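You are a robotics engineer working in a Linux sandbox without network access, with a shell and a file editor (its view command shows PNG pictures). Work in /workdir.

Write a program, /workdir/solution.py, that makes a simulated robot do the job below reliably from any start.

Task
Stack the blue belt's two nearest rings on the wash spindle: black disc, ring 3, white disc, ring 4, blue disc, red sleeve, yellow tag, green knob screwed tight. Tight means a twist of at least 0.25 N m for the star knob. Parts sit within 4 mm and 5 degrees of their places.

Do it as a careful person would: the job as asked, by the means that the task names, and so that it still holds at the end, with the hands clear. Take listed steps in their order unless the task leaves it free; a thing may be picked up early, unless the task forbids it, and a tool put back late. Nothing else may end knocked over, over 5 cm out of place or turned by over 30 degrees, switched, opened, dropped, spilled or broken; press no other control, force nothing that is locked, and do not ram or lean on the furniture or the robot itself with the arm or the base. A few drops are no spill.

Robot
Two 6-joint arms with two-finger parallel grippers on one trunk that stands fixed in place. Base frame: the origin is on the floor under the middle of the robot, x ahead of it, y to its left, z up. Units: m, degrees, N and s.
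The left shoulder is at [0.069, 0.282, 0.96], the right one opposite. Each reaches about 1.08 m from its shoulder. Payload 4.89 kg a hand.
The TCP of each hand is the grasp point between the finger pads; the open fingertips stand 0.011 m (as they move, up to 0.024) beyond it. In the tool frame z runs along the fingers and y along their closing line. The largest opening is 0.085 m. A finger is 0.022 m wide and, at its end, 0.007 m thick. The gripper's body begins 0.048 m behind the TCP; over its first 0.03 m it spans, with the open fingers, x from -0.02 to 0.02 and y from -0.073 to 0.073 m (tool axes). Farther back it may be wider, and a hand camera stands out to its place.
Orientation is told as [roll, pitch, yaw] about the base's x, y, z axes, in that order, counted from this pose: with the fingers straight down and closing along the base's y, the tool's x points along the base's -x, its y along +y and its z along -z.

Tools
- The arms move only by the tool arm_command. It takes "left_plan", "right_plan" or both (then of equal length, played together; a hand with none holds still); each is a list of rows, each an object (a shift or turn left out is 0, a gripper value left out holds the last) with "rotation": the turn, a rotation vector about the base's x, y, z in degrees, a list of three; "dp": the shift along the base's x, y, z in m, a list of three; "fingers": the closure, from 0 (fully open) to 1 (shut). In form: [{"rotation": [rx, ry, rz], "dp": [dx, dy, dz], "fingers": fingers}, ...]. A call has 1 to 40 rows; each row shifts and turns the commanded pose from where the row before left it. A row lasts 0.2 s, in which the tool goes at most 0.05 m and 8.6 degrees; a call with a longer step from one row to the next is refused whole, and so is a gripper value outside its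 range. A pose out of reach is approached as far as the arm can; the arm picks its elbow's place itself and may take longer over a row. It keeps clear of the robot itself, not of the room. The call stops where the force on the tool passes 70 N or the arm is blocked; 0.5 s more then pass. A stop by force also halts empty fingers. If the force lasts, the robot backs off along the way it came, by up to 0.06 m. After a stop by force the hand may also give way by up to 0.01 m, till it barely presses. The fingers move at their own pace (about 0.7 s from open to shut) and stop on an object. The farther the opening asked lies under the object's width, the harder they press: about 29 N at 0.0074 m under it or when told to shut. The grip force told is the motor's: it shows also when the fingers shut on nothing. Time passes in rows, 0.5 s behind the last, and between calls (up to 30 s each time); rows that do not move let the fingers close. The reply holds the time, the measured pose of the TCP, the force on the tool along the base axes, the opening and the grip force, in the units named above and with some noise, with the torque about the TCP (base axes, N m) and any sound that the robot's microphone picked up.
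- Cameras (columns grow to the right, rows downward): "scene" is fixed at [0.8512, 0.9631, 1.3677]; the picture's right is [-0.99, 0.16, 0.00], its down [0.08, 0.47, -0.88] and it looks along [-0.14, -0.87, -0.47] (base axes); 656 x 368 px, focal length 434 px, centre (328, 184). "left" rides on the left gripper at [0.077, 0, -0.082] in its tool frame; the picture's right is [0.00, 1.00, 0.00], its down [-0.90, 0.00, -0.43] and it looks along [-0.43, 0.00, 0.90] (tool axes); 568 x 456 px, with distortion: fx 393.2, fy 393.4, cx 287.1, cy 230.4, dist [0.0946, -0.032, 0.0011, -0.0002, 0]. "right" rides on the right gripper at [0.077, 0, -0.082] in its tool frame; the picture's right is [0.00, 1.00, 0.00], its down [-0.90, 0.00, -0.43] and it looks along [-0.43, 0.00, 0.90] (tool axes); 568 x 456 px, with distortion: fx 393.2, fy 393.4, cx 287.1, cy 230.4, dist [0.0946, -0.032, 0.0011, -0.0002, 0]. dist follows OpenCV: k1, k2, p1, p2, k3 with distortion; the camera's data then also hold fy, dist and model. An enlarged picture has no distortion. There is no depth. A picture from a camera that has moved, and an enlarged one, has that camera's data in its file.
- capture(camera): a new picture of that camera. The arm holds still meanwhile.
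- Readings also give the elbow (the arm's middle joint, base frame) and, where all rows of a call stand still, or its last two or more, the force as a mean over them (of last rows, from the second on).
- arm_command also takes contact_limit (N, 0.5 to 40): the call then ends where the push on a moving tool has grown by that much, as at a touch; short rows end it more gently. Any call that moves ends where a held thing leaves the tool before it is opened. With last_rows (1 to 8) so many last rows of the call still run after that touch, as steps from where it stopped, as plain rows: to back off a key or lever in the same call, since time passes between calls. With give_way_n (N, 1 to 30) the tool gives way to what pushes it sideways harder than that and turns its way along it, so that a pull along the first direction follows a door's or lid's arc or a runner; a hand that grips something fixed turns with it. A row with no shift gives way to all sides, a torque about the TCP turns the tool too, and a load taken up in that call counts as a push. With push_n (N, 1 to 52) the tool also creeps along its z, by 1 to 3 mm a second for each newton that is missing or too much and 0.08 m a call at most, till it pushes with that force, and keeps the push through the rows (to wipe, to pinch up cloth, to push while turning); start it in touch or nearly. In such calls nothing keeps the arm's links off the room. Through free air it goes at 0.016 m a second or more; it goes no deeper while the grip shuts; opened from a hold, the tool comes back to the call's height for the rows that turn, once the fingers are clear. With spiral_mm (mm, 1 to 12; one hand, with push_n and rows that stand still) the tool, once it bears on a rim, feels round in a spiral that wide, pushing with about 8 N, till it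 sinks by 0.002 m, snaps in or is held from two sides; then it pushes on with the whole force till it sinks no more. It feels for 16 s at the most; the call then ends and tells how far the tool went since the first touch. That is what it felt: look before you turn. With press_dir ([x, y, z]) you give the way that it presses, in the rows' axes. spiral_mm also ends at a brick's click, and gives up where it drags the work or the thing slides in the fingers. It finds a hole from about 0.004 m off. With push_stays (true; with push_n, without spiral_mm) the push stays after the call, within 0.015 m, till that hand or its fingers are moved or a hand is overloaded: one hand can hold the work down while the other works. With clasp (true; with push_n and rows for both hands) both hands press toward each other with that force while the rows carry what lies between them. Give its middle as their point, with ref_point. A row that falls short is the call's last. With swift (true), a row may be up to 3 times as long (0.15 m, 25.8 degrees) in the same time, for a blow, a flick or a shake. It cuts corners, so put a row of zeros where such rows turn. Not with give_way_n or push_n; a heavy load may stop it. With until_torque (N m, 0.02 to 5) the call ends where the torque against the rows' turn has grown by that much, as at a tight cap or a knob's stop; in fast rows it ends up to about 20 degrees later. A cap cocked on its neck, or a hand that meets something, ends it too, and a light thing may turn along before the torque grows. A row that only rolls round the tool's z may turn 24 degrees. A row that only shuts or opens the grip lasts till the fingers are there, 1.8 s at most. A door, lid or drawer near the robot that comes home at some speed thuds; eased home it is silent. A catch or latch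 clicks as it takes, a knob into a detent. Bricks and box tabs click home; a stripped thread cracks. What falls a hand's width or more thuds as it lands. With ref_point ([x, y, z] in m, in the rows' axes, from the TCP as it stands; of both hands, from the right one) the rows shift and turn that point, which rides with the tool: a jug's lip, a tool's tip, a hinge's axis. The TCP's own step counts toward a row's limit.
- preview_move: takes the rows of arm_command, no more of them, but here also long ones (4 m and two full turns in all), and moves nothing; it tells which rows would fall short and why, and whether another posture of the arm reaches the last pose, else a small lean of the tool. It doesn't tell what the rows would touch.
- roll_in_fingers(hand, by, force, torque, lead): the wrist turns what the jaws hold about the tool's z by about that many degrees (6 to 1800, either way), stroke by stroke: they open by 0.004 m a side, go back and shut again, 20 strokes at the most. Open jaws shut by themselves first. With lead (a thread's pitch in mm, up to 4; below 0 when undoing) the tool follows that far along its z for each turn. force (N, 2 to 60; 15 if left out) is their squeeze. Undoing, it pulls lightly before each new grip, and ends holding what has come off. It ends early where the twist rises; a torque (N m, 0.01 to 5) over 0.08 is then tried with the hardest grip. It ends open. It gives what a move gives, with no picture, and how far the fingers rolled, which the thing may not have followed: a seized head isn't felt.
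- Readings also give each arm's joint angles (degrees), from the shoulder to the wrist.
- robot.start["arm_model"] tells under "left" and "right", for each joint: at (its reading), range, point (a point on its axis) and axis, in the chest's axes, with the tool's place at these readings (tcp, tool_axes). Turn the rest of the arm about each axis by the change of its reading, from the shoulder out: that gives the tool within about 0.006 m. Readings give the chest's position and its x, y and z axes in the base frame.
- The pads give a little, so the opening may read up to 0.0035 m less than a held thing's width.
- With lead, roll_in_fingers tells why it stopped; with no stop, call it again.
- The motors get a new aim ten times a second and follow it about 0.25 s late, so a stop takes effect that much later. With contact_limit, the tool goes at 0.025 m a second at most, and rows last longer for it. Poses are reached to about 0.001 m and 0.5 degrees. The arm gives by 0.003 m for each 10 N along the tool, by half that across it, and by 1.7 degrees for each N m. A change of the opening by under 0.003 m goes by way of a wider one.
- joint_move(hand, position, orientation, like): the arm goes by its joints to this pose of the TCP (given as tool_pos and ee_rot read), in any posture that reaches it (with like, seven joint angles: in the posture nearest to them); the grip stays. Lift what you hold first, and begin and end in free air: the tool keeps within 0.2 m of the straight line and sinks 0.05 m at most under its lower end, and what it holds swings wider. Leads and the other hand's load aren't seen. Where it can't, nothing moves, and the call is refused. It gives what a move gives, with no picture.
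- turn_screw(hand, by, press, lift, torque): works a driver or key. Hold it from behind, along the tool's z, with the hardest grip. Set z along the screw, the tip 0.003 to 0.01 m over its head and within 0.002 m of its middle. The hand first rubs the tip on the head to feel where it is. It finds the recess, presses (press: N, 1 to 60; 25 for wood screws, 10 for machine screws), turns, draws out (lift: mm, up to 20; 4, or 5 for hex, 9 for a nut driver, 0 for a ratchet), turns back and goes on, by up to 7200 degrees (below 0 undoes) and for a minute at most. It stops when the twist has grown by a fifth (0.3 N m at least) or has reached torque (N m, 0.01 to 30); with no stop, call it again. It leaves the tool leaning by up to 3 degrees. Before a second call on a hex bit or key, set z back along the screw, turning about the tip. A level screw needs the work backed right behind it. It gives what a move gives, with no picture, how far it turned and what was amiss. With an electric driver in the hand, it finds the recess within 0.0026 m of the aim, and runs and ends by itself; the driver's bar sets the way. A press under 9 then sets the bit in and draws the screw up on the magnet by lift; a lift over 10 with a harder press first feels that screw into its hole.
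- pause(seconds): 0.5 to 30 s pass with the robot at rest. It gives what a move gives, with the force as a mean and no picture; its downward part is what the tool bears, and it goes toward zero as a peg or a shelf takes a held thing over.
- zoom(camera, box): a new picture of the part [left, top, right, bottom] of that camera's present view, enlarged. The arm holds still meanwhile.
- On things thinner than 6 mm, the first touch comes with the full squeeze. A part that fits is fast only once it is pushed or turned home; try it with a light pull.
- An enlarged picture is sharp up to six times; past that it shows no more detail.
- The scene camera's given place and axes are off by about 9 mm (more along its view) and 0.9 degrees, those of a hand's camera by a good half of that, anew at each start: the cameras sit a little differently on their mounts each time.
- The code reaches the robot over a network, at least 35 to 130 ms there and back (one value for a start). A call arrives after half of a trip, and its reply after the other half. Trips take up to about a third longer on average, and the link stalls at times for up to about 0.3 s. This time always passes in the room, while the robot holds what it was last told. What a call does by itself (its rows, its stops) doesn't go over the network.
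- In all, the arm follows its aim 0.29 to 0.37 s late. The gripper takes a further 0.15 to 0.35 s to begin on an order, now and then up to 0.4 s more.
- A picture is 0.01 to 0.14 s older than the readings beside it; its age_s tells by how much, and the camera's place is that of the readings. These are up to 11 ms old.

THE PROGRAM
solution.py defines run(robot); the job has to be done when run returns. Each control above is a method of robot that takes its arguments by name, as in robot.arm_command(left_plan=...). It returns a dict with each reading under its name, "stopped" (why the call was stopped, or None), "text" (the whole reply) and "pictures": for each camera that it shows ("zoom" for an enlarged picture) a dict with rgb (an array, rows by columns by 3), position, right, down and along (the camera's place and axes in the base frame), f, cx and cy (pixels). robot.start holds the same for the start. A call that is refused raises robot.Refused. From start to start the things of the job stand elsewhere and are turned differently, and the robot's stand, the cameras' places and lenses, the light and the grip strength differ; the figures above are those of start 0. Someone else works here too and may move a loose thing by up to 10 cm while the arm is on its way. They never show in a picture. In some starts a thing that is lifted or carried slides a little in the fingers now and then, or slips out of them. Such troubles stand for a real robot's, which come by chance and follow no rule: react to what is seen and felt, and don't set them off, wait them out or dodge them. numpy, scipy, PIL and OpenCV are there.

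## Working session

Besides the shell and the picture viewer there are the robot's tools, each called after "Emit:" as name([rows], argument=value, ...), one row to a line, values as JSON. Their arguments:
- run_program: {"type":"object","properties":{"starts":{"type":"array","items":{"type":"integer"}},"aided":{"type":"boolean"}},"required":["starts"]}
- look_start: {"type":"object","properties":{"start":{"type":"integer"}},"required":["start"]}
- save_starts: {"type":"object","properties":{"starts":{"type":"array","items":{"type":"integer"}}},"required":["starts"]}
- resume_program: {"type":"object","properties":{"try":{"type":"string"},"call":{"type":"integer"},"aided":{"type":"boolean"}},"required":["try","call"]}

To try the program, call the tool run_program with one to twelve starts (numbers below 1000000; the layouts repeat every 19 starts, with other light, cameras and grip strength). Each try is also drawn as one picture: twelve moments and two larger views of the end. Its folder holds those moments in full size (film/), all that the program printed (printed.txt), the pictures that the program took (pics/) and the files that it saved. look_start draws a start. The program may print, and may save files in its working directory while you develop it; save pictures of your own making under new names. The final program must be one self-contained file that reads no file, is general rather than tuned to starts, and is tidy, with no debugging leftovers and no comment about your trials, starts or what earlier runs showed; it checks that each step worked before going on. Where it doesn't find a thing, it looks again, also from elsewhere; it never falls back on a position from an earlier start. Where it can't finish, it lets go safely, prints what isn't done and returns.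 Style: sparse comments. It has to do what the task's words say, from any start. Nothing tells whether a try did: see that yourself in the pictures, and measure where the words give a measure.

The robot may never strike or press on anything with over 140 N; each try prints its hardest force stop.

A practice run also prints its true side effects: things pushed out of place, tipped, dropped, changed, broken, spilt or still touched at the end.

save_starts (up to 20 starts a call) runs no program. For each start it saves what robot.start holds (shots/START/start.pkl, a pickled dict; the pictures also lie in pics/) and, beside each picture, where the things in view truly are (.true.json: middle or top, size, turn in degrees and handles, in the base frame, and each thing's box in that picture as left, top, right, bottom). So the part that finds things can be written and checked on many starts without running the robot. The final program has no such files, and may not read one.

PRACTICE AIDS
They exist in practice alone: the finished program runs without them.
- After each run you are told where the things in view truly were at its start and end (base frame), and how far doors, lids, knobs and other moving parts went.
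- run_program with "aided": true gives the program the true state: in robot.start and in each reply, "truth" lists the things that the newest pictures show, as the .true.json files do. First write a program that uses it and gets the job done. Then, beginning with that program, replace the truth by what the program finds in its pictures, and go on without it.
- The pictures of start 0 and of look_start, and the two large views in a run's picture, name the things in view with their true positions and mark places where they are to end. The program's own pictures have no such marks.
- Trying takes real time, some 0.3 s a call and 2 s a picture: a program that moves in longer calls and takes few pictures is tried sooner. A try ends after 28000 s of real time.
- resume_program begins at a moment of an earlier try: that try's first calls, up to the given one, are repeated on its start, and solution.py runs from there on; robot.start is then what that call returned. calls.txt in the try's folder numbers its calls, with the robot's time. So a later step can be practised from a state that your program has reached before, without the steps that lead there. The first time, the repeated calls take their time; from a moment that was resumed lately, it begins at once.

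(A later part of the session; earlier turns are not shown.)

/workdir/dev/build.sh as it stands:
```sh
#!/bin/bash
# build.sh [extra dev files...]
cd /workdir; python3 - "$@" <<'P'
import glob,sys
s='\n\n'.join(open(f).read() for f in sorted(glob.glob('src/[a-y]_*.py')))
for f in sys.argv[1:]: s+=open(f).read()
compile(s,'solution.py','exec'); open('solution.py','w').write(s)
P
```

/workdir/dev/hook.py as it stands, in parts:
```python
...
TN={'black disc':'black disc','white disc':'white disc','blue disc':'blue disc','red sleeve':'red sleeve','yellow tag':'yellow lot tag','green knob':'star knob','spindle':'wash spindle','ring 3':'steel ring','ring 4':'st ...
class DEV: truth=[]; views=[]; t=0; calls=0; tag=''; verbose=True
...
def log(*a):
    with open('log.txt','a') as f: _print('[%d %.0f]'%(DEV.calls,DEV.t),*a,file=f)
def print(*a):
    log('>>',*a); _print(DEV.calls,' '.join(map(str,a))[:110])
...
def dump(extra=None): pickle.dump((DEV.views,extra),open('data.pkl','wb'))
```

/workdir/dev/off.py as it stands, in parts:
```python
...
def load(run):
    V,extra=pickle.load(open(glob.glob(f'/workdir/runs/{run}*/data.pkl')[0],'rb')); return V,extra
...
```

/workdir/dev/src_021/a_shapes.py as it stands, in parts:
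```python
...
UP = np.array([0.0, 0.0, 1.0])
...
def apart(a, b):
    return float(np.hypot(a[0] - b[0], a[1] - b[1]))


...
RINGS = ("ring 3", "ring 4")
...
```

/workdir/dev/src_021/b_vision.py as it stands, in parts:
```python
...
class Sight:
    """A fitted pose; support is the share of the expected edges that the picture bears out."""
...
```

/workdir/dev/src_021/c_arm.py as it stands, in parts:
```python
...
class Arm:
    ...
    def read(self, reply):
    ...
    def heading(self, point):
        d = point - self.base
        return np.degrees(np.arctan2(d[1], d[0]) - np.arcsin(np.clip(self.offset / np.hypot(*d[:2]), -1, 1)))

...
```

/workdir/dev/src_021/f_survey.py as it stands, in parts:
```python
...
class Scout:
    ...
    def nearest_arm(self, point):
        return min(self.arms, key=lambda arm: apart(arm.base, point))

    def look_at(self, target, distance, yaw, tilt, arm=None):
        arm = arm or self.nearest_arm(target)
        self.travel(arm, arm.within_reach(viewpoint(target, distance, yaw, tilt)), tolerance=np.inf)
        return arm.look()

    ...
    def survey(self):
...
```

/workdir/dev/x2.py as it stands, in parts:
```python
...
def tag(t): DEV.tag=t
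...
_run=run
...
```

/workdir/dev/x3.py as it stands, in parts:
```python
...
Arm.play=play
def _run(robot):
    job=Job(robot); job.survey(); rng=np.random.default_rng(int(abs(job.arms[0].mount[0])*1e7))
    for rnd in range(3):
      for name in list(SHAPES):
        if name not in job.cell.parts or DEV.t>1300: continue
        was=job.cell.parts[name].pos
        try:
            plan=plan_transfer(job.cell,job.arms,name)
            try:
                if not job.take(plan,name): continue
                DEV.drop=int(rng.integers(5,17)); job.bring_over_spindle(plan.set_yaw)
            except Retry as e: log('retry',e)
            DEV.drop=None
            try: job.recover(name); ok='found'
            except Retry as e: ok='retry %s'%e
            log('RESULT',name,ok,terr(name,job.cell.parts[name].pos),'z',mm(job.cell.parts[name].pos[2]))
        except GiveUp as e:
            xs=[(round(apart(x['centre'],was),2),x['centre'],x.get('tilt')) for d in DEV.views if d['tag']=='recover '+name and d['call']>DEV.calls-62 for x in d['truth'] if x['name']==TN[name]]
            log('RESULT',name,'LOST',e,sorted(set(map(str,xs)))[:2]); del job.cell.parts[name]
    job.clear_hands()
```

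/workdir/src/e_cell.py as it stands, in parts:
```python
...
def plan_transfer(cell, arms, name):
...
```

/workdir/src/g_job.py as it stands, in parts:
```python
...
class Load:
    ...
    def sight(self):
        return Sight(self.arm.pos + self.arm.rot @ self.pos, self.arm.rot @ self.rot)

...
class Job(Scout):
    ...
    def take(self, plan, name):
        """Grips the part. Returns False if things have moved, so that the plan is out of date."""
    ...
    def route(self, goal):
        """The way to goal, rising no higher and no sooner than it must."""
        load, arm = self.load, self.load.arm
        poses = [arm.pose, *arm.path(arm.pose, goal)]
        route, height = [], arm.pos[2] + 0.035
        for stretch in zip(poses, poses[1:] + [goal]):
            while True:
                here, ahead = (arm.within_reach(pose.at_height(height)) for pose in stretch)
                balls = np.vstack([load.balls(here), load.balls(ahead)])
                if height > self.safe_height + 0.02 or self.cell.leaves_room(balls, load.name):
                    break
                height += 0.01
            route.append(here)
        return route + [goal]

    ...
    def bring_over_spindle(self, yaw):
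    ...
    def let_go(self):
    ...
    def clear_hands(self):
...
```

```bash
cd /workdir; sed -i 's/route, height = \[\], arm.pos\[2\] + 0.035/route, height = [], arm.pos[2] + 0.04/' src/g_job.py
python3 - <<'E'
s=open('dev/x3.py').read()
head=s[:s.index('def _run(robot):')]
open('dev/x4.py','w').write(head+'''def _run(robot):
    job=Job(robot); job.survey(); rng=np.random.default_rng(int(abs(job.arms[0].mount[0])*1e7)); cell=job.cell; cases=[]; DEV.cases=cases
    for rnd in range(4):
      for name in list(SHAPES):
        if name not in cell.parts or DEV.t>1150: continue
        try:
            plan=plan_transfer(cell,job.arms,name)
            if not job.take(plan,name): continue
        except (Retry,GiveUp) as e:
            log('take failed',name,e); job.let_go(); del cell.parts[name]; continue
        DEV.drop=int(rng.integers(3,20))
        try: job.bring_over_spindle(plan.set_yaw)
        except Retry as e: pass
        DEV.drop=None; at=np.r_[job.load.sight.pos[:2],cell.bench]; job.let_go(); DEV.views=[]; tag('recover '+name)
        others=[p.pos for n,p in cell.parts.items() if n!=name and n in RINGS]
        def mine():
            xs=[x for d in DEV.views for x in d['truth'] if x['name']==TN[name] and apart(x['centre'],at)<.3 and (name not in RINGS or all(apart(x['centre'],o)>.02 for o in others))]
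            return min(xs[::-1],key=lambda x:round(apart(x['centre'],at),2)) if xs else None
        for swing in (0,70,-70):
            job.look_at(at,0.4,job.nearest_arm(at).heading(at)+swing,10); x=mine()
            fine=bool(x) and (x.get('tilt',0)<3 or x.get('tilt',0)>177 and name in(*RINGS,'red sleeve','yellow tag','white disc')) and min(abs(x['centre'][2]-SHAPES[name].height/2-z) for z in(.8,.88))<.003
            if fine: break
        log('RESULT',name,'fine' if fine else 'BAD',x and (x['centre'],x.get('tilt')))
        if not fine or len(cases)%3==0: cases.append(dict(name=name,views=DEV.views,truth=x,at=at,bench=cell.bench,belt=cell.belt.pos,fine=fine))
        if fine: cell.parts[name].pos=np.array(x['centre'])-UP*(SHAPES[name].height/2+.0005)
        elif x: cell.parts['junk '+name]=Sight(np.array(x['centre'])-UP*.01,np.eye(3)); SHAPES_ALL['junk '+name]=SHAPES[name]; del cell.parts[name]
        else: del cell.parts[name]
    job.clear_hands(); DEV.views=[]; pickle.dump(cases,open('cases.pkl','wb'))
class _S(dict):
    def __missing__(s,k): return s[k[5:]]
SHAPES=_S(SHAPES); SHAPES_ALL={}
''')
E
dev/build.sh dev/hook.py dev/x2.py dev/x4.py
```

```text
(no output)
```

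Emit:
run_program(starts=[0,1,3,5,7,10,11,14], aided=true)

```text
start 0: the program crashed; ended at 421 s after 174 calls; force stops 0; side effects: none; picture: runs/022_start0/film.png
truly, at the start (base frame, m): wash spindle middle [0.756, -0.109, 0.874], turned 116.0 degrees; black disc middle [0.605, 0.231, 0.809], turned -125.0 degrees; white disc middle [0.688, 0.065, 0.815], turned -25.0 degrees; blue disc middle [0.738, 0.184, 0.816], turned 145.0 degrees; red sleeve middle [0.689, 0.284, 0.81], turned 128.0 degrees; yellow lot tag middle [0.673, 0.451, 0.805], turned -177.0 degrees; steel ring middle [0.938, -0.208, 0.893], turned -17.0 degrees; steel ring middle [1.045, -0.21, 0.893], turned -65.0 degrees; star knob middle [0.788, 0.357, 0.811], turned 154.0 degrees; bench scale tare button middle [0.874, 0.465, 0.819], slid to -0.0 (shut 0.0, open 0.002); steel ring middle [0.909, 0.343, 0.818], turned -90.0 degrees; gauge block drawer middle [0.753, 0.43, 0.687], slid to 0.0 (shut 0.0, open 0.36)
truly, at the end (base frame, m): wash spindle middle [0.756, -0.109, 0.874], turned 116.0 degrees; black disc middle [0.653, 0.167, 0.809], turned -132.0 degrees; white disc middle [0.69, 0.066, 0.815], turned -27.0 degrees; blue disc middle [0.729, 0.089, 0.83], turned 130.0 degrees; red sleeve middle [0.669, 0.124, 0.813], turned 21.0 degrees; yellow lot tag middle [0.673, 0.451, 0.805], turned -177.0 degrees; steel ring middle [0.908, -0.194, 0.893], turned -15.0 degrees; steel ring middle [0.891, -0.204, 0.919], turned -63.0 degrees; star knob middle [0.788, 0.357, 0.811], turned 154.0 degrees; bench scale tare button middle [0.874, 0.465, 0.819], slid to -0.0 (shut 0.0, open 0.002); steel ring middle [0.909, 0.343, 0.818], turned -90.0 degrees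; gauge block drawer middle [0.753, 0.43, 0.687], slid to 0.0 (shut 0.0, open 0.36); bench scale middle [0.96, 0.52, 0.809], turned -90.0 degrees; steel ring middle [1.002, 0.343, 0.818], turned -39.0 degrees; parts tray middle [0.955, 0.25, 0.809], turned -90.0 degrees; steel ring middle [1.002, 0.25, 0.818], turned -22.0 degrees
truly, parts that move: bench scale tare button slides from 0 (shut) to 2 (open) mm: -0 at the start, -0 to -0 on the way, -0 at the end; gauge block drawer slides from 0 (shut) to 360 (open) mm: 0 at the start, 0 to 0 on the way, 0 at the end; height gauge zero button slides from 0 (shut) to 4 (open) mm: -0 at the start, -0 to -0 on the way, -0 at the end; ramp roller turns from 0 (shut) to 360 (open) degrees: 0 at the start, 0 to 0 on the way, 0 at the end; ramp roller turns from 0 (shut) to 360 (open) degrees: 0 at the start, 0 to 0 on the way, 0 at the end; ramp roller turns from 0 (shut) to 360 (open) degrees: 0 at the start, 0 to 0 on the way, 0 at the end; demagnetiser pulse button slides from 0 (shut) to 4 (open) mm: -0 at the start, -0 to -0 on the way, -0 at the end
Traceback (most recent call last):
  File "solution.py", line 1389, in run
    try: _run(Spy(robot))
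         ~~~~^^^^^^^^^^^^
  File "solution.py", line 1415, in _run
    if not job.take(plan,name): continue
           ~~~~~~~~^^^^^^^^^^^
  File "solution.py", line 1357, in g
    r=f(s,*a,**k)
  File "solution.py", line 1062, in take
    seen, moved = self.refresh(arm.look(), part.pos, name)
                  ~~~~~~~~~~~~^^^^^^^^^^^^^^^^^^^^^^^^^^^^
  File "solution.py", line 1358, in g
    if after: after(s,r,*a,**k)
              ~~~~~^^^^^^^^^^^^
  File "solution.py", line 1386, in <lambda>
    wrap(Scout,'refresh',_before,lambda s,r,*a:r[1] and log('  MOVED',{n:(mm(p.pos-DEV.was[n]),terr(n,p.pos)) for n,p in [('spindle',s.cell.spindle),*s.cell.parts.items()] if p.pos is not DEV.was[n]}))
                                                                                               ~~~~^^^^^^^^^
  File "solution.py", line 1329, in terr
    xs=[x for x in DEV.truth if x['name']==TN[name]]
                                           ~~^^^^^^
KeyError: 'junk red sleeve'

start 1: the program crashed; ended at 364 s after 143 calls; force stops 0; side effects: none; picture: runs/022_start1/film.png
truly, at the start (base frame, m): wash spindle middle [0.666, -0.019, 0.874], turned 170.0 degrees; black disc middle [0.491, 0.167, 0.809], turned -22.0 degrees; white disc middle [0.635, 0.144, 0.815], turned -82.0 degrees; blue disc middle [0.628, 0.322, 0.816], turned -95.0 degrees; red sleeve middle [0.602, 0.487, 0.81], turned 148.0 degrees; yellow lot tag middle [0.518, 0.418, 0.805], turned 68.0 degrees; steel ring middle [0.797, -0.151, 0.893], turned -19.0 degrees; steel ring middle [0.904, -0.163, 0.893], turned -69.0 degrees; star knob middle [0.539, 0.261, 0.811], turned -78.0 degrees; steel ring middle [0.759, 0.393, 0.818], turned -90.0 degrees; bench scale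 tare button middle [0.724, 0.515, 0.819], slid to -0.0 (shut 0.0, open 0.002); parts tray middle [0.805, 0.3, 0.809], turned -90.0 degrees; steel ring middle [0.852, 0.3, 0.818], turned -22.0 degrees; steel ring middle [0.852, 0.393, 0.818], turned -39.0 degrees; bench scale middle [0.81, 0.57, 0.809], turned -90.0 degrees; demagnetiser pulse button middle [0.968, 0.368, 0.856], slid to -0.0 (shut 0.0, open 0.004)
truly, at the end (base frame, m): wash spindle middle [0.716, 0.045, 0.874], turned 168.0 degrees; black disc middle [0.555, 0.142, 0.809], turned -30.0 degrees; white disc middle [0.635, 0.143, 0.815], turned -82.0 degrees; blue disc middle [0.671, 0.262, 0.816], turned 72.0 degrees; red sleeve middle [0.602, 0.487, 0.81], turned 148.0 degrees; yellow lot tag middle [0.518, 0.418, 0.805], turned 68.0 degrees; steel ring middle [0.727, -0.105, 0.91], turned -11.0 degrees; steel ring middle [0.923, -0.067, 0.84], turned 161.0 degrees; star knob middle [0.539, 0.261, 0.811], turned -78.0 degrees; bench scale tare button middle [0.724, 0.515, 0.819], slid to -0.0 (shut 0.0, open 0.002); steel ring middle [0.759, 0.393, 0.818], turned -90.0 degrees; bench scale middle [0.81, 0.57, 0.809], turned -90.0 degrees; steel ring middle [0.852, 0.393, 0.818], turned -39.0 degrees; parts tray middle [0.805, 0.3, 0.809], turned -90.0 degrees; steel ring middle [0.852, 0.3, 0.818], turned -22.0 degrees; reject bin middle [0.83, 0.765, 0.862], turned -90.0 degrees
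truly, parts that move: bench scale tare button slides from 0 (shut) to 2 (open) mm: -0 at the start, -0 to -0 on the way, -0 at the end; demagnetiser pulse button slides from 0 (shut) to 4 (open) mm: -0 at the start, -0 to -0 on the way, -0 at the end; gauge block drawer slides from 0 (shut) to 360 (open) mm: 0 at the start, 0 to 0 on the way, 0 at the end; gauge platen slides from 0 (shut) to 55 (open) mm: -0 at the start, -0 to -0 on the way, -0 at the end
Traceback (most recent call last):
  File "solution.py", line 1389, in run
    try: _run(Spy(robot))
         ~~~~^^^^^^^^^^^^
  File "solution.py", line 1415, in _run
    if not job.take(plan,name): continue
           ~~~~~~~~^^^^^^^^^^^
  File "solution.py", line 1357, in g
    r=f(s,*a,**k)
  File "solution.py", line 1062, in take
    seen, moved = self.refresh(arm.look(), part.pos, name)
                  ~~~~~~~~~~~~^^^^^^^^^^^^^^^^^^^^^^^^^^^^
  File "solution.py", line 1358, in g
    if after: after(s,r,*a,**k)
              ~~~~~^^^^^^^^^^^^
  File "solution.py", line 1386, in <lambda>
    wrap(Scout,'refresh',_before,lambda s,r,*a:r[1] and log('  MOVED',{n:(mm(p.pos-DEV.was[n]),terr(n,p.pos)) for n,p in [('spindle',s.cell.spindle),*s.cell.parts.items()] if p.pos is not DEV.was[n]}))
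                                                                                               ~~~~^^^^^^^^^
  File "solution.py", line 1329, in terr
    xs=[x for x in DEV.truth if x['name']==TN[name]]
                                           ~~^^^^^^
KeyError: 'junk blue disc'

start 3: the program ran to its end; ended at 729 s after 306 calls; force stops 0; side effects: ws low was dropped, not set down; ws mid was dropped, not set down; picture: runs/022_start3/film.png
truly, at the start (base frame, m): wash spindle middle [0.829, -0.049, 0.874], turned 131.0 degrees; black disc middle [0.555, 0.174, 0.809], turned -145.0 degrees; white disc middle [0.615, 0.049, 0.815], turned 161.0 degrees; blue disc middle [0.744, 0.213, 0.816], turned -75.0 degrees; red sleeve middle [0.752, 0.387, 0.81], turned 59.0 degrees; yellow lot tag middle [0.75, 0.121, 0.805], turned 148.0 degrees; steel ring middle [0.9, -0.207, 0.893], turned -17.0 degrees; steel ring middle [0.995, -0.211, 0.893], turned -65.0 degrees; star knob middle [0.643, 0.3, 0.811], turned -81.0 degrees; bench scale tare button middle [0.824, 0.465, 0.819], slid to -0.0 (shut 0.0, open 0.002); steel ring middle [0.859, 0.343, 0.818], turned -90.0 degrees; gauge block drawer middle [0.703, 0.43, 0.687], slid to 0.0 (shut 0.0, open 0.36)
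truly, at the end (base frame, m): wash spindle middle [0.829, -0.049, 0.874], turned 131.0 degrees; black disc middle [0.688, 0.078, 0.809], turned -164.0 degrees; white disc middle [0.778, 0.033, 0.815], turned 25.0 degrees; blue disc middle [0.721, 0.137, 0.822], turned -67.0 degrees; red sleeve middle [0.778, 0.265, 0.813], turned -91.0 degrees; yellow lot tag middle [0.757, 0.122, 0.805], turned 144.0 degrees; steel ring middle [0.765, -0.121, 0.84], turned 4.0 degrees; steel ring middle [1.023, -0.082, 0.84], turned -69.0 degrees; star knob middle [0.627, 0.103, 0.811], turned -59.0 degrees
truly, parts that move: bench scale tare button slides from 0 (shut) to 2 (open) mm: -0 at the start, -0 to -0 on the way, -0 at the end; gauge block drawer slides from 0 (shut) to 360 (open) mm: 0 at the start, 0 to 0 on the way, 0 at the end; height gauge zero button slides from 0 (shut) to 4 (open) mm: -0 at the start, -0 to -0 on the way, -0 at the end; gauge platen slides from 0 (shut) to 55 (open) mm: -0 at the start, -0 to -0 on the way, -0 at the end

start 5: the program crashed; ended at 517 s after 220 calls; force stops 0; side effects: none; picture: runs/022_start5/film.png
truly, at the start (base frame, m): wash spindle middle [0.654, -0.13, 0.874], turned 141.0 degrees; black disc middle [0.572, 0.27, 0.809], turned 152.0 degrees; white disc middle [0.586, 0.067, 0.815], turned 83.0 degrees; blue disc middle [0.69, 0.181, 0.816], turned -71.0 degrees; red sleeve middle [0.55, 0.368, 0.81], turned 86.0 degrees; yellow lot tag middle [0.542, 0.174, 0.805], turned -109.0 degrees; steel ring middle [0.829, -0.273, 0.893], turned 12.0 degrees; steel ring middle [0.945, -0.26, 0.893], turned -65.0 degrees; star knob middle [0.693, 0.372, 0.811], turned -46.0 degrees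; bench scale tare button middle [0.774, 0.415, 0.819], slid to -0.0 (shut 0.0, open 0.002); steel ring middle [0.809, 0.293, 0.818], turned -90.0 degrees
truly, at the end (base frame, m): wash spindle middle [0.654, -0.13, 0.874], turned 141.0 degrees; black disc middle [0.684, 0.078, 0.819], turned 121.0 degrees; white disc middle [0.601, 0.063, 0.815], turned 74.0 degrees; blue disc middle [0.702, 0.022, 0.816], turned -54.0 degrees; red sleeve middle [0.556, 0.286, 0.81], turned 85.0 degrees; yellow lot tag middle [0.542, 0.174, 0.805], turned -109.0 degrees; steel ring middle [0.629, -0.229, 0.813], turned 26.0 degrees; steel ring middle [0.637, -0.232, 0.839], turned -56.0 degrees; star knob middle [0.686, 0.183, 0.811], turned -57.0 degrees
truly, parts that move: bench scale tare button slides from 0 (shut) to 2 (open) mm: -0 at the start, -0 to -0 on the way, -0 at the end; gauge block drawer slides from 0 (shut) to 360 (open) mm: 0 at the start, 0 to 0 on the way, 0 at the end; demagnetiser pulse button slides from 0 (shut) to 4 (open) mm: -0 at the start, -0 to -0 on the way, -0 at the end; height gauge zero button slides from 0 (shut) to 4 (open) mm: -0 at the start, -0 to -0 on the way, -0 at the end; gauge platen slides from 0 (shut) to 55 (open) mm: -0 at the start, -0 to -0 on the way, -0 at the end; demagnetiser switch turns from 0 (shut) to 60 (open) degrees: 0 at the start, 0 to 0 on the way, 0 at the end
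Traceback (most recent call last):
  File "solution.py", line 1389, in run
    try: _run(Spy(robot))
         ~~~~^^^^^^^^^^^^
  File "solution.py", line 1415, in _run
    if not job.take(plan,name): continue
           ~~~~~~~~^^^^^^^^^^^
  File "solution.py", line 1357, in g
    r=f(s,*a,**k)
  File "solution.py", line 1062, in take
    seen, moved = self.refresh(arm.look(), part.pos, name)
                  ~~~~~~~~~~~~^^^^^^^^^^^^^^^^^^^^^^^^^^^^
  File "solution.py", line 1358, in g
    if after: after(s,r,*a,**k)
              ~~~~~^^^^^^^^^^^^
  File "solution.py", line 1386, in <lambda>
    wrap(Scout,'refresh',_before,lambda s,r,*a:r[1] and log('  MOVED',{n:(mm(p.pos-DEV.was[n]),terr(n,p.pos)) for n,p in [('spindle',s.cell.spindle),*s.cell.parts.items()] if p.pos is not DEV.was[n]}))
                                                                                               ~~~~^^^^^^^^^
  File "solution.py", line 1329, in terr
    xs=[x for x in DEV.truth if x['name']==TN[name]]
                                           ~~^^^^^^
KeyError: 'junk black disc'

start 7: the program crashed; ended at 626 s after 273 calls; force stops 0; side effects: none; picture: runs/022_start7/film.png
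truly, at the start (base frame, m): wash spindle middle [0.614, -0.048, 0.874], turned -45.0 degrees; black disc middle [0.586, 0.156, 0.809], turned 57.0 degrees; white disc middle [0.77, 0.047, 0.815], turned -84.0 degrees; blue disc middle [0.655, 0.27, 0.816], turned -114.0 degrees; red sleeve middle [0.496, 0.164, 0.81], turned -20.0 degrees; yellow lot tag middle [0.56, 0.328, 0.805], turned 83.0 degrees; steel ring middle [0.851, -0.203, 0.893], turned -20.0 degrees; steel ring middle [0.977, -0.205, 0.893], turned -68.0 degrees; star knob middle [0.581, 0.401, 0.811], turned 12.0 degrees; bench scale tare button middle [0.774, 0.465, 0.819], slid to -0.0 (shut 0.0, open 0.002); steel ring middle [0.809, 0.343, 0.818], turned -90.0 degrees; bench scale middle [0.86, 0.52, 0.809], turned -90.0 degrees; steel ring middle [0.902, 0.343, 0.818], turned -39.0 degrees; gauge block drawer middle [0.653, 0.43, 0.687], slid to 0.0 (shut 0.0, open 0.36); parts tray middle [0.855, 0.25, 0.809], turned -90.0 degrees; steel ring middle [0.902, 0.25, 0.818], turned -22.0 degrees
truly, at the end (base frame, m): wash spindle middle [0.641, -0.095, 0.874], turned -46.0 degrees; black disc middle [0.57, -0.028, 0.809], turned 43.0 degrees; white disc middle [0.653, 0.119, 0.815], turned -87.0 degrees; blue disc middle [0.688, 0.154, 0.828], turned -118.0 degrees; red sleeve middle [0.561, -0.021, 0.828], turned -39.0 degrees; yellow lot tag middle [0.578, 0.037, 0.805], turned 76.0 degrees; steel ring middle [0.709, -0.193, 0.813], turned -15.0 degrees; steel ring middle [0.878, -0.195, 0.893], turned -67.0 degrees; star knob middle [0.59, 0.169, 0.811], turned -7.0 degrees; steel ring middle [0.809, 0.343, 0.818], turned -90.0 degrees; parts tray middle [0.855, 0.25, 0.809], turned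 -90.0 degrees; steel ring middle [0.902, 0.25, 0.818], turned -22.0 degrees; steel ring middle [0.902, 0.343, 0.818], turned -39.0 degrees; gauge block drawer middle [0.653, 0.43, 0.687], slid to 0.0 (shut 0.0, open 0.36)
truly, parts that move: bench scale tare button slides from 0 (shut) to 2 (open) mm: -0 at the start, -0 to -0 on the way, -0 at the end; gauge block drawer slides from 0 (shut) to 360 (open) mm: 0 at the start, 0 to 0 on the way, 0 at the end; demagnetiser pulse button slides from 0 (shut) to 4 (open) mm: -0 at the start, -0 to -0 on the way, -0 at the end; demagnetiser switch turns from 0 (shut) to 60 (open) degrees: 0 at the start, 0 to 0 on the way, 0 at the end
Traceback (most recent call last):
  File "solution.py", line 1389, in run
    try: _run(Spy(robot))
         ~~~~^^^^^^^^^^^^
  File "solution.py", line 1415, in _run
    if not job.take(plan,name): continue
           ~~~~~~~~^^^^^^^^^^^
  File "solution.py", line 1357, in g
    r=f(s,*a,**k)
  File "solution.py", line 1062, in take
    seen, moved = self.refresh(arm.look(), part.pos, name)
                  ~~~~~~~~~~~~^^^^^^^^^^^^^^^^^^^^^^^^^^^^
  File "solution.py", line 1358, in g
    if after: after(s,r,*a,**k)
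              ~~~~~^^^^^^^^^^^^
  File "solution.py", line 1386, in <lambda>
    wrap(Scout,'refresh',_before,lambda s,r,*a:r[1] and log('  MOVED',{n:(mm(p.pos-DEV.was[n]),terr(n,p.pos)) for n,p in [('spindle',s.cell.spindle),*s.cell.parts.items()] if p.pos is not DEV.was[n]}))
                                                                                               ~~~~^^^^^^^^^
  File "solution.py", line 1329, in terr
    xs=[x for x in DEV.truth if x['name']==TN[name]]
                                           ~~^^^^^^
KeyError: 'junk yellow tag'

start 10: the program crashed; ended at 456 s after 204 calls; force stops 0; side effects: none; picture: runs/022_start10/film.png
truly, at the start (base frame, m): wash spindle middle [0.663, -0.411, 0.874], turned 102.0 degrees; black disc middle [0.737, -0.085, 0.809], turned -1.0 degrees; white disc middle [0.609, 0.202, 0.815], turned -18.0 degrees; blue disc middle [0.709, 0.126, 0.816], turned -90.0 degrees; red sleeve middle [0.524, 0.174, 0.81], turned -141.0 degrees; yellow lot tag middle [0.577, 0.061, 0.805], turned 16.0 degrees; steel ring middle [0.84, -0.305, 0.893], turned -15.0 degrees; steel ring middle [0.987, -0.286, 0.893], turned -145.0 degrees; star knob middle [0.559, -0.11, 0.811], turned 35.0 degrees; steel ring middle [0.809, 0.243, 0.818], turned -90.0 degrees; parts tray middle [0.855, 0.15, 0.809], turned -90.0 degrees
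truly, at the end (base frame, m): wash spindle middle [0.663, -0.411, 0.874], turned 102.0 degrees; white disc middle [0.625, 0.064, 0.815], turned -28.0 degrees; blue disc middle [0.666, -0.011, 0.816], turned -95.0 degrees; red sleeve middle [0.524, 0.174, 0.81], turned -141.0 degrees; yellow lot tag middle [0.575, -0.193, 0.805], turned -19.0 degrees; steel ring middle [0.736, -0.519, 0.813], turned -21.0 degrees; steel ring middle [1.018, -0.312, 0.893], turned -145.0 degrees; star knob middle [0.599, -0.314, 0.811], turned 0.0 degrees; parts tray middle [0.855, 0.15, 0.809], turned -90.0 degrees; steel ring middle [0.902, 0.15, 0.818], turned -22.0 degrees; steel ring middle [0.809, 0.243, 0.818], turned -90.0 degrees; steel ring middle [0.902, 0.243, 0.818], turned -39.0 degrees; bench scale tare button middle [0.774, 0.365, 0.819], slid to -0.0 (shut 0.0, open 0.002); demagnetiser pulse button middle [1.018, 0.218, 0.856], slid to -0.0 (shut 0.0, open 0.004)
truly, parts that move: bench scale tare button slides from 0 (shut) to 2 (open) mm: -0 at the start, -0 to -0 on the way, -0 at the end; gauge block drawer slides from 0 (shut) to 360 (open) mm: 0 at the start, 0 to 0 on the way, 0 at the end; demagnetiser pulse button slides from 0 (shut) to 4 (open) mm: -0 at the start, -0 to -0 on the way, -0 at the end
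Traceback (most recent call last):
  File "solution.py", line 1389, in run
    try: _run(Spy(robot))
         ~~~~^^^^^^^^^^^^
  File "solution.py", line 1415, in _run
    if not job.take(plan,name): continue
           ~~~~~~~~^^^^^^^^^^^
  File "solution.py", line 1357, in g
    r=f(s,*a,**k)
  File "solution.py", line 1062, in take
    seen, moved = self.refresh(arm.look(), part.pos, name)
                  ~~~~~~~~~~~~^^^^^^^^^^^^^^^^^^^^^^^^^^^^
  File "solution.py", line 1358, in g
    if after: after(s,r,*a,**k)
              ~~~~~^^^^^^^^^^^^
  File "solution.py", line 1386, in <lambda>
    wrap(Scout,'refresh',_before,lambda s,r,*a:r[1] and log('  MOVED',{n:(mm(p.pos-DEV.was[n]),terr(n,p.pos)) for n,p in [('spindle',s.cell.spindle),*s.cell.parts.items()] if p.pos is not DEV.was[n]}))
                                                                                               ~~~~^^^^^^^^^
  File "solution.py", line 1329, in terr
    xs=[x for x in DEV.truth if x['name']==TN[name]]
                                           ~~^^^^^^
KeyError: 'junk white disc'

start 11: the program crashed; ended at 413 s after 186 calls; force stops 0; side effects: none; picture: runs/022_start11/film.png
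truly, at the start (base frame, m): wash spindle middle [0.578, -0.097, 0.874], turned -93.0 degrees; black disc middle [0.507, 0.095, 0.809], turned 145.0 degrees; white disc middle [0.625, 0.077, 0.815], turned 130.0 degrees; blue disc middle [0.481, 0.362, 0.816], turned 180.0 degrees; red sleeve middle [0.618, 0.308, 0.81], turned -163.0 degrees; yellow lot tag middle [0.631, 0.429, 0.805], turned -141.0 degrees; steel ring middle [0.796, -0.21, 0.893], turned -23.0 degrees; steel ring middle [0.917, -0.216, 0.893], turned -65.0 degrees; star knob middle [0.502, 0.269, 0.811], turned -54.0 degrees; steel ring middle [0.759, 0.343, 0.818], turned -90.0 degrees; bench scale tare button middle [0.724, 0.465, 0.819], slid to -0.0 (shut 0.0, open 0.002); parts tray middle [0.805, 0.25, 0.809], turned -90.0 degrees
truly, at the end (base frame, m): wash spindle middle [0.578, -0.097, 0.874], turned -93.0 degrees; black disc middle [0.507, 0.093, 0.809], turned 145.0 degrees; white disc middle [0.693, 0.019, 0.815], turned 126.0 degrees; blue disc middle [0.496, 0.261, 0.838], turned 172.0 degrees; red sleeve middle [0.623, 0.255, 0.81], turned -174.0 degrees; yellow lot tag middle [0.631, 0.43, 0.805], turned -137.0 degrees; steel ring middle [0.845, -0.189, 0.92], turned -161.0 degrees; steel ring middle [0.917, -0.216, 0.893], turned -65.0 degrees; star knob middle [0.502, 0.269, 0.811], turned -54.0 degrees; parts tray middle [0.805, 0.25, 0.809], turned -90.0 degrees; steel ring middle [0.759, 0.343, 0.818], turned -90.0 degrees; steel ring middle [0.852, 0.25, 0.818], turned -22.0 degrees
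truly, parts that move: bench scale tare button slides from 0 (shut) to 2 (open) mm: -0 at the start, -0 to -0 on the way, -0 at the end; gauge block drawer slides from 0 (shut) to 360 (open) mm: 0 at the start, 0 to 0 on the way, 0 at the end; gauge platen slides from 0 (shut) to 55 (open) mm: -0 at the start, -0 to -0 on the way, -0 at the end; demagnetiser pulse button slides from 0 (shut) to 4 (open) mm: -0 at the start, -0 to -0 on the way, -0 at the end
Traceback (most recent call last):
  File "solution.py", line 1389, in run
    try: _run(Spy(robot))
         ~~~~^^^^^^^^^^^^
  File "solution.py", line 1415, in _run
    if not job.take(plan,name): continue
           ~~~~~~~~^^^^^^^^^^^
  File "solution.py", line 1357, in g
    r=f(s,*a,**k)
  File "solution.py", line 1062, in take
    seen, moved = self.refresh(arm.look(), part.pos, name)
                  ~~~~~~~~~~~~^^^^^^^^^^^^^^^^^^^^^^^^^^^^
  File "solution.py", line 1358, in g
    if after: after(s,r,*a,**k)
              ~~~~~^^^^^^^^^^^^
  File "solution.py", line 1386, in <lambda>
    wrap(Scout,'refresh',_before,lambda s,r,*a:r[1] and log('  MOVED',{n:(mm(p.pos-DEV.was[n]),terr(n,p.pos)) for n,p in [('spindle',s.cell.spindle),*s.cell.parts.items()] if p.pos is not DEV.was[n]}))
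                                                                                               ~~~~^^^^^^^^^
  File "solution.py", line 1329, in terr
    xs=[x for x in DEV.truth if x['name']==TN[name]]
                                           ~~^^^^^^
KeyError: 'junk blue disc'

start 14: the program ran to its end; ended at 952 s after 447 calls; force stops 0; side effects: ws low was dropped, not set down; ws mid was dropped, not set down; picture: runs/022_start14/film.png
truly, at the start (base frame, m): wash spindle middle [0.557, 0.015, 0.874], turned -96.0 degrees; black disc middle [0.465, 0.174, 0.809], turned 155.0 degrees; white disc middle [0.58, 0.189, 0.815], turned 91.0 degrees; blue disc middle [0.455, 0.522, 0.816], turned 94.0 degrees; red sleeve middle [0.478, 0.324, 0.81], turned -176.0 degrees; yellow lot tag middle [0.539, 0.467, 0.805], turned -93.0 degrees; steel ring middle [0.74, -0.162, 0.893], turned -20.0 degrees; steel ring middle [0.845, -0.16, 0.893], turned -65.0 degrees; star knob middle [0.602, 0.301, 0.811], turned -124.0 degrees; bench scale tare button middle [0.674, 0.515, 0.819], slid to -0.0 (shut 0.0, open 0.002); steel ring middle [0.709, 0.393, 0.818], turned -90.0 degrees; bench scale middle [0.76, 0.57, 0.809], turned -90.0 degrees; steel ring middle [0.802, 0.393, 0.818], turned -39.0 degrees; parts tray middle [0.755, 0.3, 0.809], turned -90.0 degrees; steel ring middle [0.802, 0.3, 0.818], turned -22.0 degrees; demagnetiser pulse button middle [0.918, 0.368, 0.856], slid to -0.0 (shut 0.0, open 0.004)
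truly, at the end (base frame, m): wash spindle middle [0.557, 0.015, 0.874], turned -96.0 degrees; black disc middle [0.555, 0.127, 0.809], turned 144.0 degrees; white disc middle [0.643, -0.025, 0.815], turned -113.0 degrees; blue disc middle [0.494, 0.232, 0.816], turned 90.0 degrees; red sleeve middle [0.512, 0.176, 0.813], turned -158.0 degrees; yellow lot tag middle [0.583, 0.206, 0.805], turned 97.0 degrees; steel ring middle [0.694, -0.143, 0.901], turned -10.0 degrees; steel ring middle [0.745, -0.03, 0.813], turned 63.0 degrees; star knob middle [0.588, 0.203, 0.821], turned -120.0 degrees
truly, parts that move: bench scale tare button slides from 0 (shut) to 2 (open) mm: -0 at the start, -0 to -0 on the way, -0 at the end; demagnetiser pulse button slides from 0 (shut) to 4 (open) mm: -0 at the start, -0 to -0 on the way, -0 at the end; gauge block drawer slides from 0 (shut) to 360 (open) mm: 0 at the start, 0 to 0 on the way, 0 at the end; ramp roller turns from 0 (shut) to 360 (open) degrees: 0 at the start, 0 to 0 on the way, 0 at the end
```

```bash
cd /workdir; ls runs/022*/cases.pkl; cat > dev/t33.py <<'E'
import glob,re,sys
R=[]
for f in sorted(glob.glob('runs/%s*/log.txt'%sys.argv[1])):
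    d=None
    for l in open(f):
        m=re.search(r'DROP (\w+ \w+) row (\d+) h (\d+) moved \[(.*), (.*)\]',l)
        if m: d=(m[1],int(m[2]),int(m[3]),round((float(m[4])**2+float(m[5])**2)**.5))
        if 'RESULT' in l and d: R.append((*d,' fine ' in l,l.split('RESULT')[1].strip()[:110],f[9:-8])); d=None
for lo,hi in((3,8),(9,12),(13,16),(17,30)):
    x=[r for r in R if lo<=r[1]<=hi]; print('rows',lo,hi,sum(r[4] for r in x),len(x))
for r in R:
    if not r[4]: print(r[6],r[1:4],r[5])
E
python3 dev/t33.py 022
```

```text
runs/022_start14/cases.pkl
runs/022_start3/cases.pkl
rows 3 8 22 27
rows 9 12 14 23
rows 13 16 11 19
rows 17 30 2 4
start0 (12, 169, 233) ring 4 BAD None
start0 (10, 171, 167) blue disc BAD ([0.729, 0.089, 0.83], 55)
start0 (14, 164, 265) red sleeve BAD ([0.669, 0.124, 0.813], 165)
start1 (11, 169, 152) ring 3 BAD ([0.727, -0.105, 0.91], 5)
start1 (14, 169, 277) ring 4 BAD ([0.727, -0.105, 0.91], 5)
start1 (13, 169, 220) blue disc BAD ([0.671, 0.262, 0.816], 180)
start10 (14, 168, 202) black disc BAD ([0.756, -0.213, 0.809], 180)
start10 (10, 37, 210) white disc BAD ([0.604, 0.064, 0.82], 13)
start11 (7, 169, 151) ring 3 BAD ([0.841, -0.19, 0.92], 90)
start11 (9, 66, 180) blue disc BAD ([0.496, 0.261, 0.838], 0)
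start14 (6, 170, 121) ring 3 BAD ([0.694, -0.143, 0.901], 12)
start14 (8, 129, 121) red sleeve BAD ([0.512, 0.176, 0.813], 90)
start14 (13, 169, 166) yellow tag BAD ([0.577, 0.2, 0.819], 135)
start14 (8, 164, 44) green knob BAD ([0.588, 0.203, 0.821], 0)
start14 (12, 168, 63) black disc BAD ([0.558, 0.126, 0.818], 16)
start3 (11, 168, 126) blue disc BAD ([0.733, 0.117, 0.826], 0)
start3 (14, 85, 247) red sleeve BAD ([0.778, 0.265, 0.813], 90)
start3 (16, 169, 269) green knob BAD ([0.627, 0.103, 0.811], 180)
start3 (14, 169, 214) ring 4 BAD ([0.765, -0.121, 0.84], 90)
start5 (18, 169, 350) ring 4 BAD None
start5 (6, 141, 83) black disc BAD ([0.684, 0.078, 0.819], 18)
start7 (12, 94, 178) blue disc BAD ([0.686, 0.152, 0.828], 39)
start7 (9, 82, 133) red sleeve BAD ([0.569, 0.107, 0.828], 0)
start7 (18, 167, 315) yellow tag BAD ([0.582, 0.056, 0.815], 27)
```

```bash
cd /workdir; python3 - <<'E'
s=open('dev/x4.py').read()
s=s.replace("""        elif x: cell.parts['junk '+name]=Sight(np.array(x['centre'])-UP*.01,np.eye(3)); SHAPES_ALL['junk '+name]=SHAPES[name]; del cell.parts[name]
        else: del cell.parts[name]
    job.clear_hands(); DEV.views=[]; pickle.dump(cases,open('cases.pkl','wb'))
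""","""        else: del cell.parts[name]
        pickle.dump(cases,open('cases.pkl','wb')); DEV.views=[]
    job.clear_hands()
""")
s=s[:s.index('class _S(dict)')].replace("DEV.drop=int(rng.integers(3,20))","DEV.drop=int(rng.integers(6,16))")
open('dev/x4.py','w').write(s)
E
dev/build.sh dev/hook.py dev/x2.py dev/x4.py
```

```text
(no output)
```

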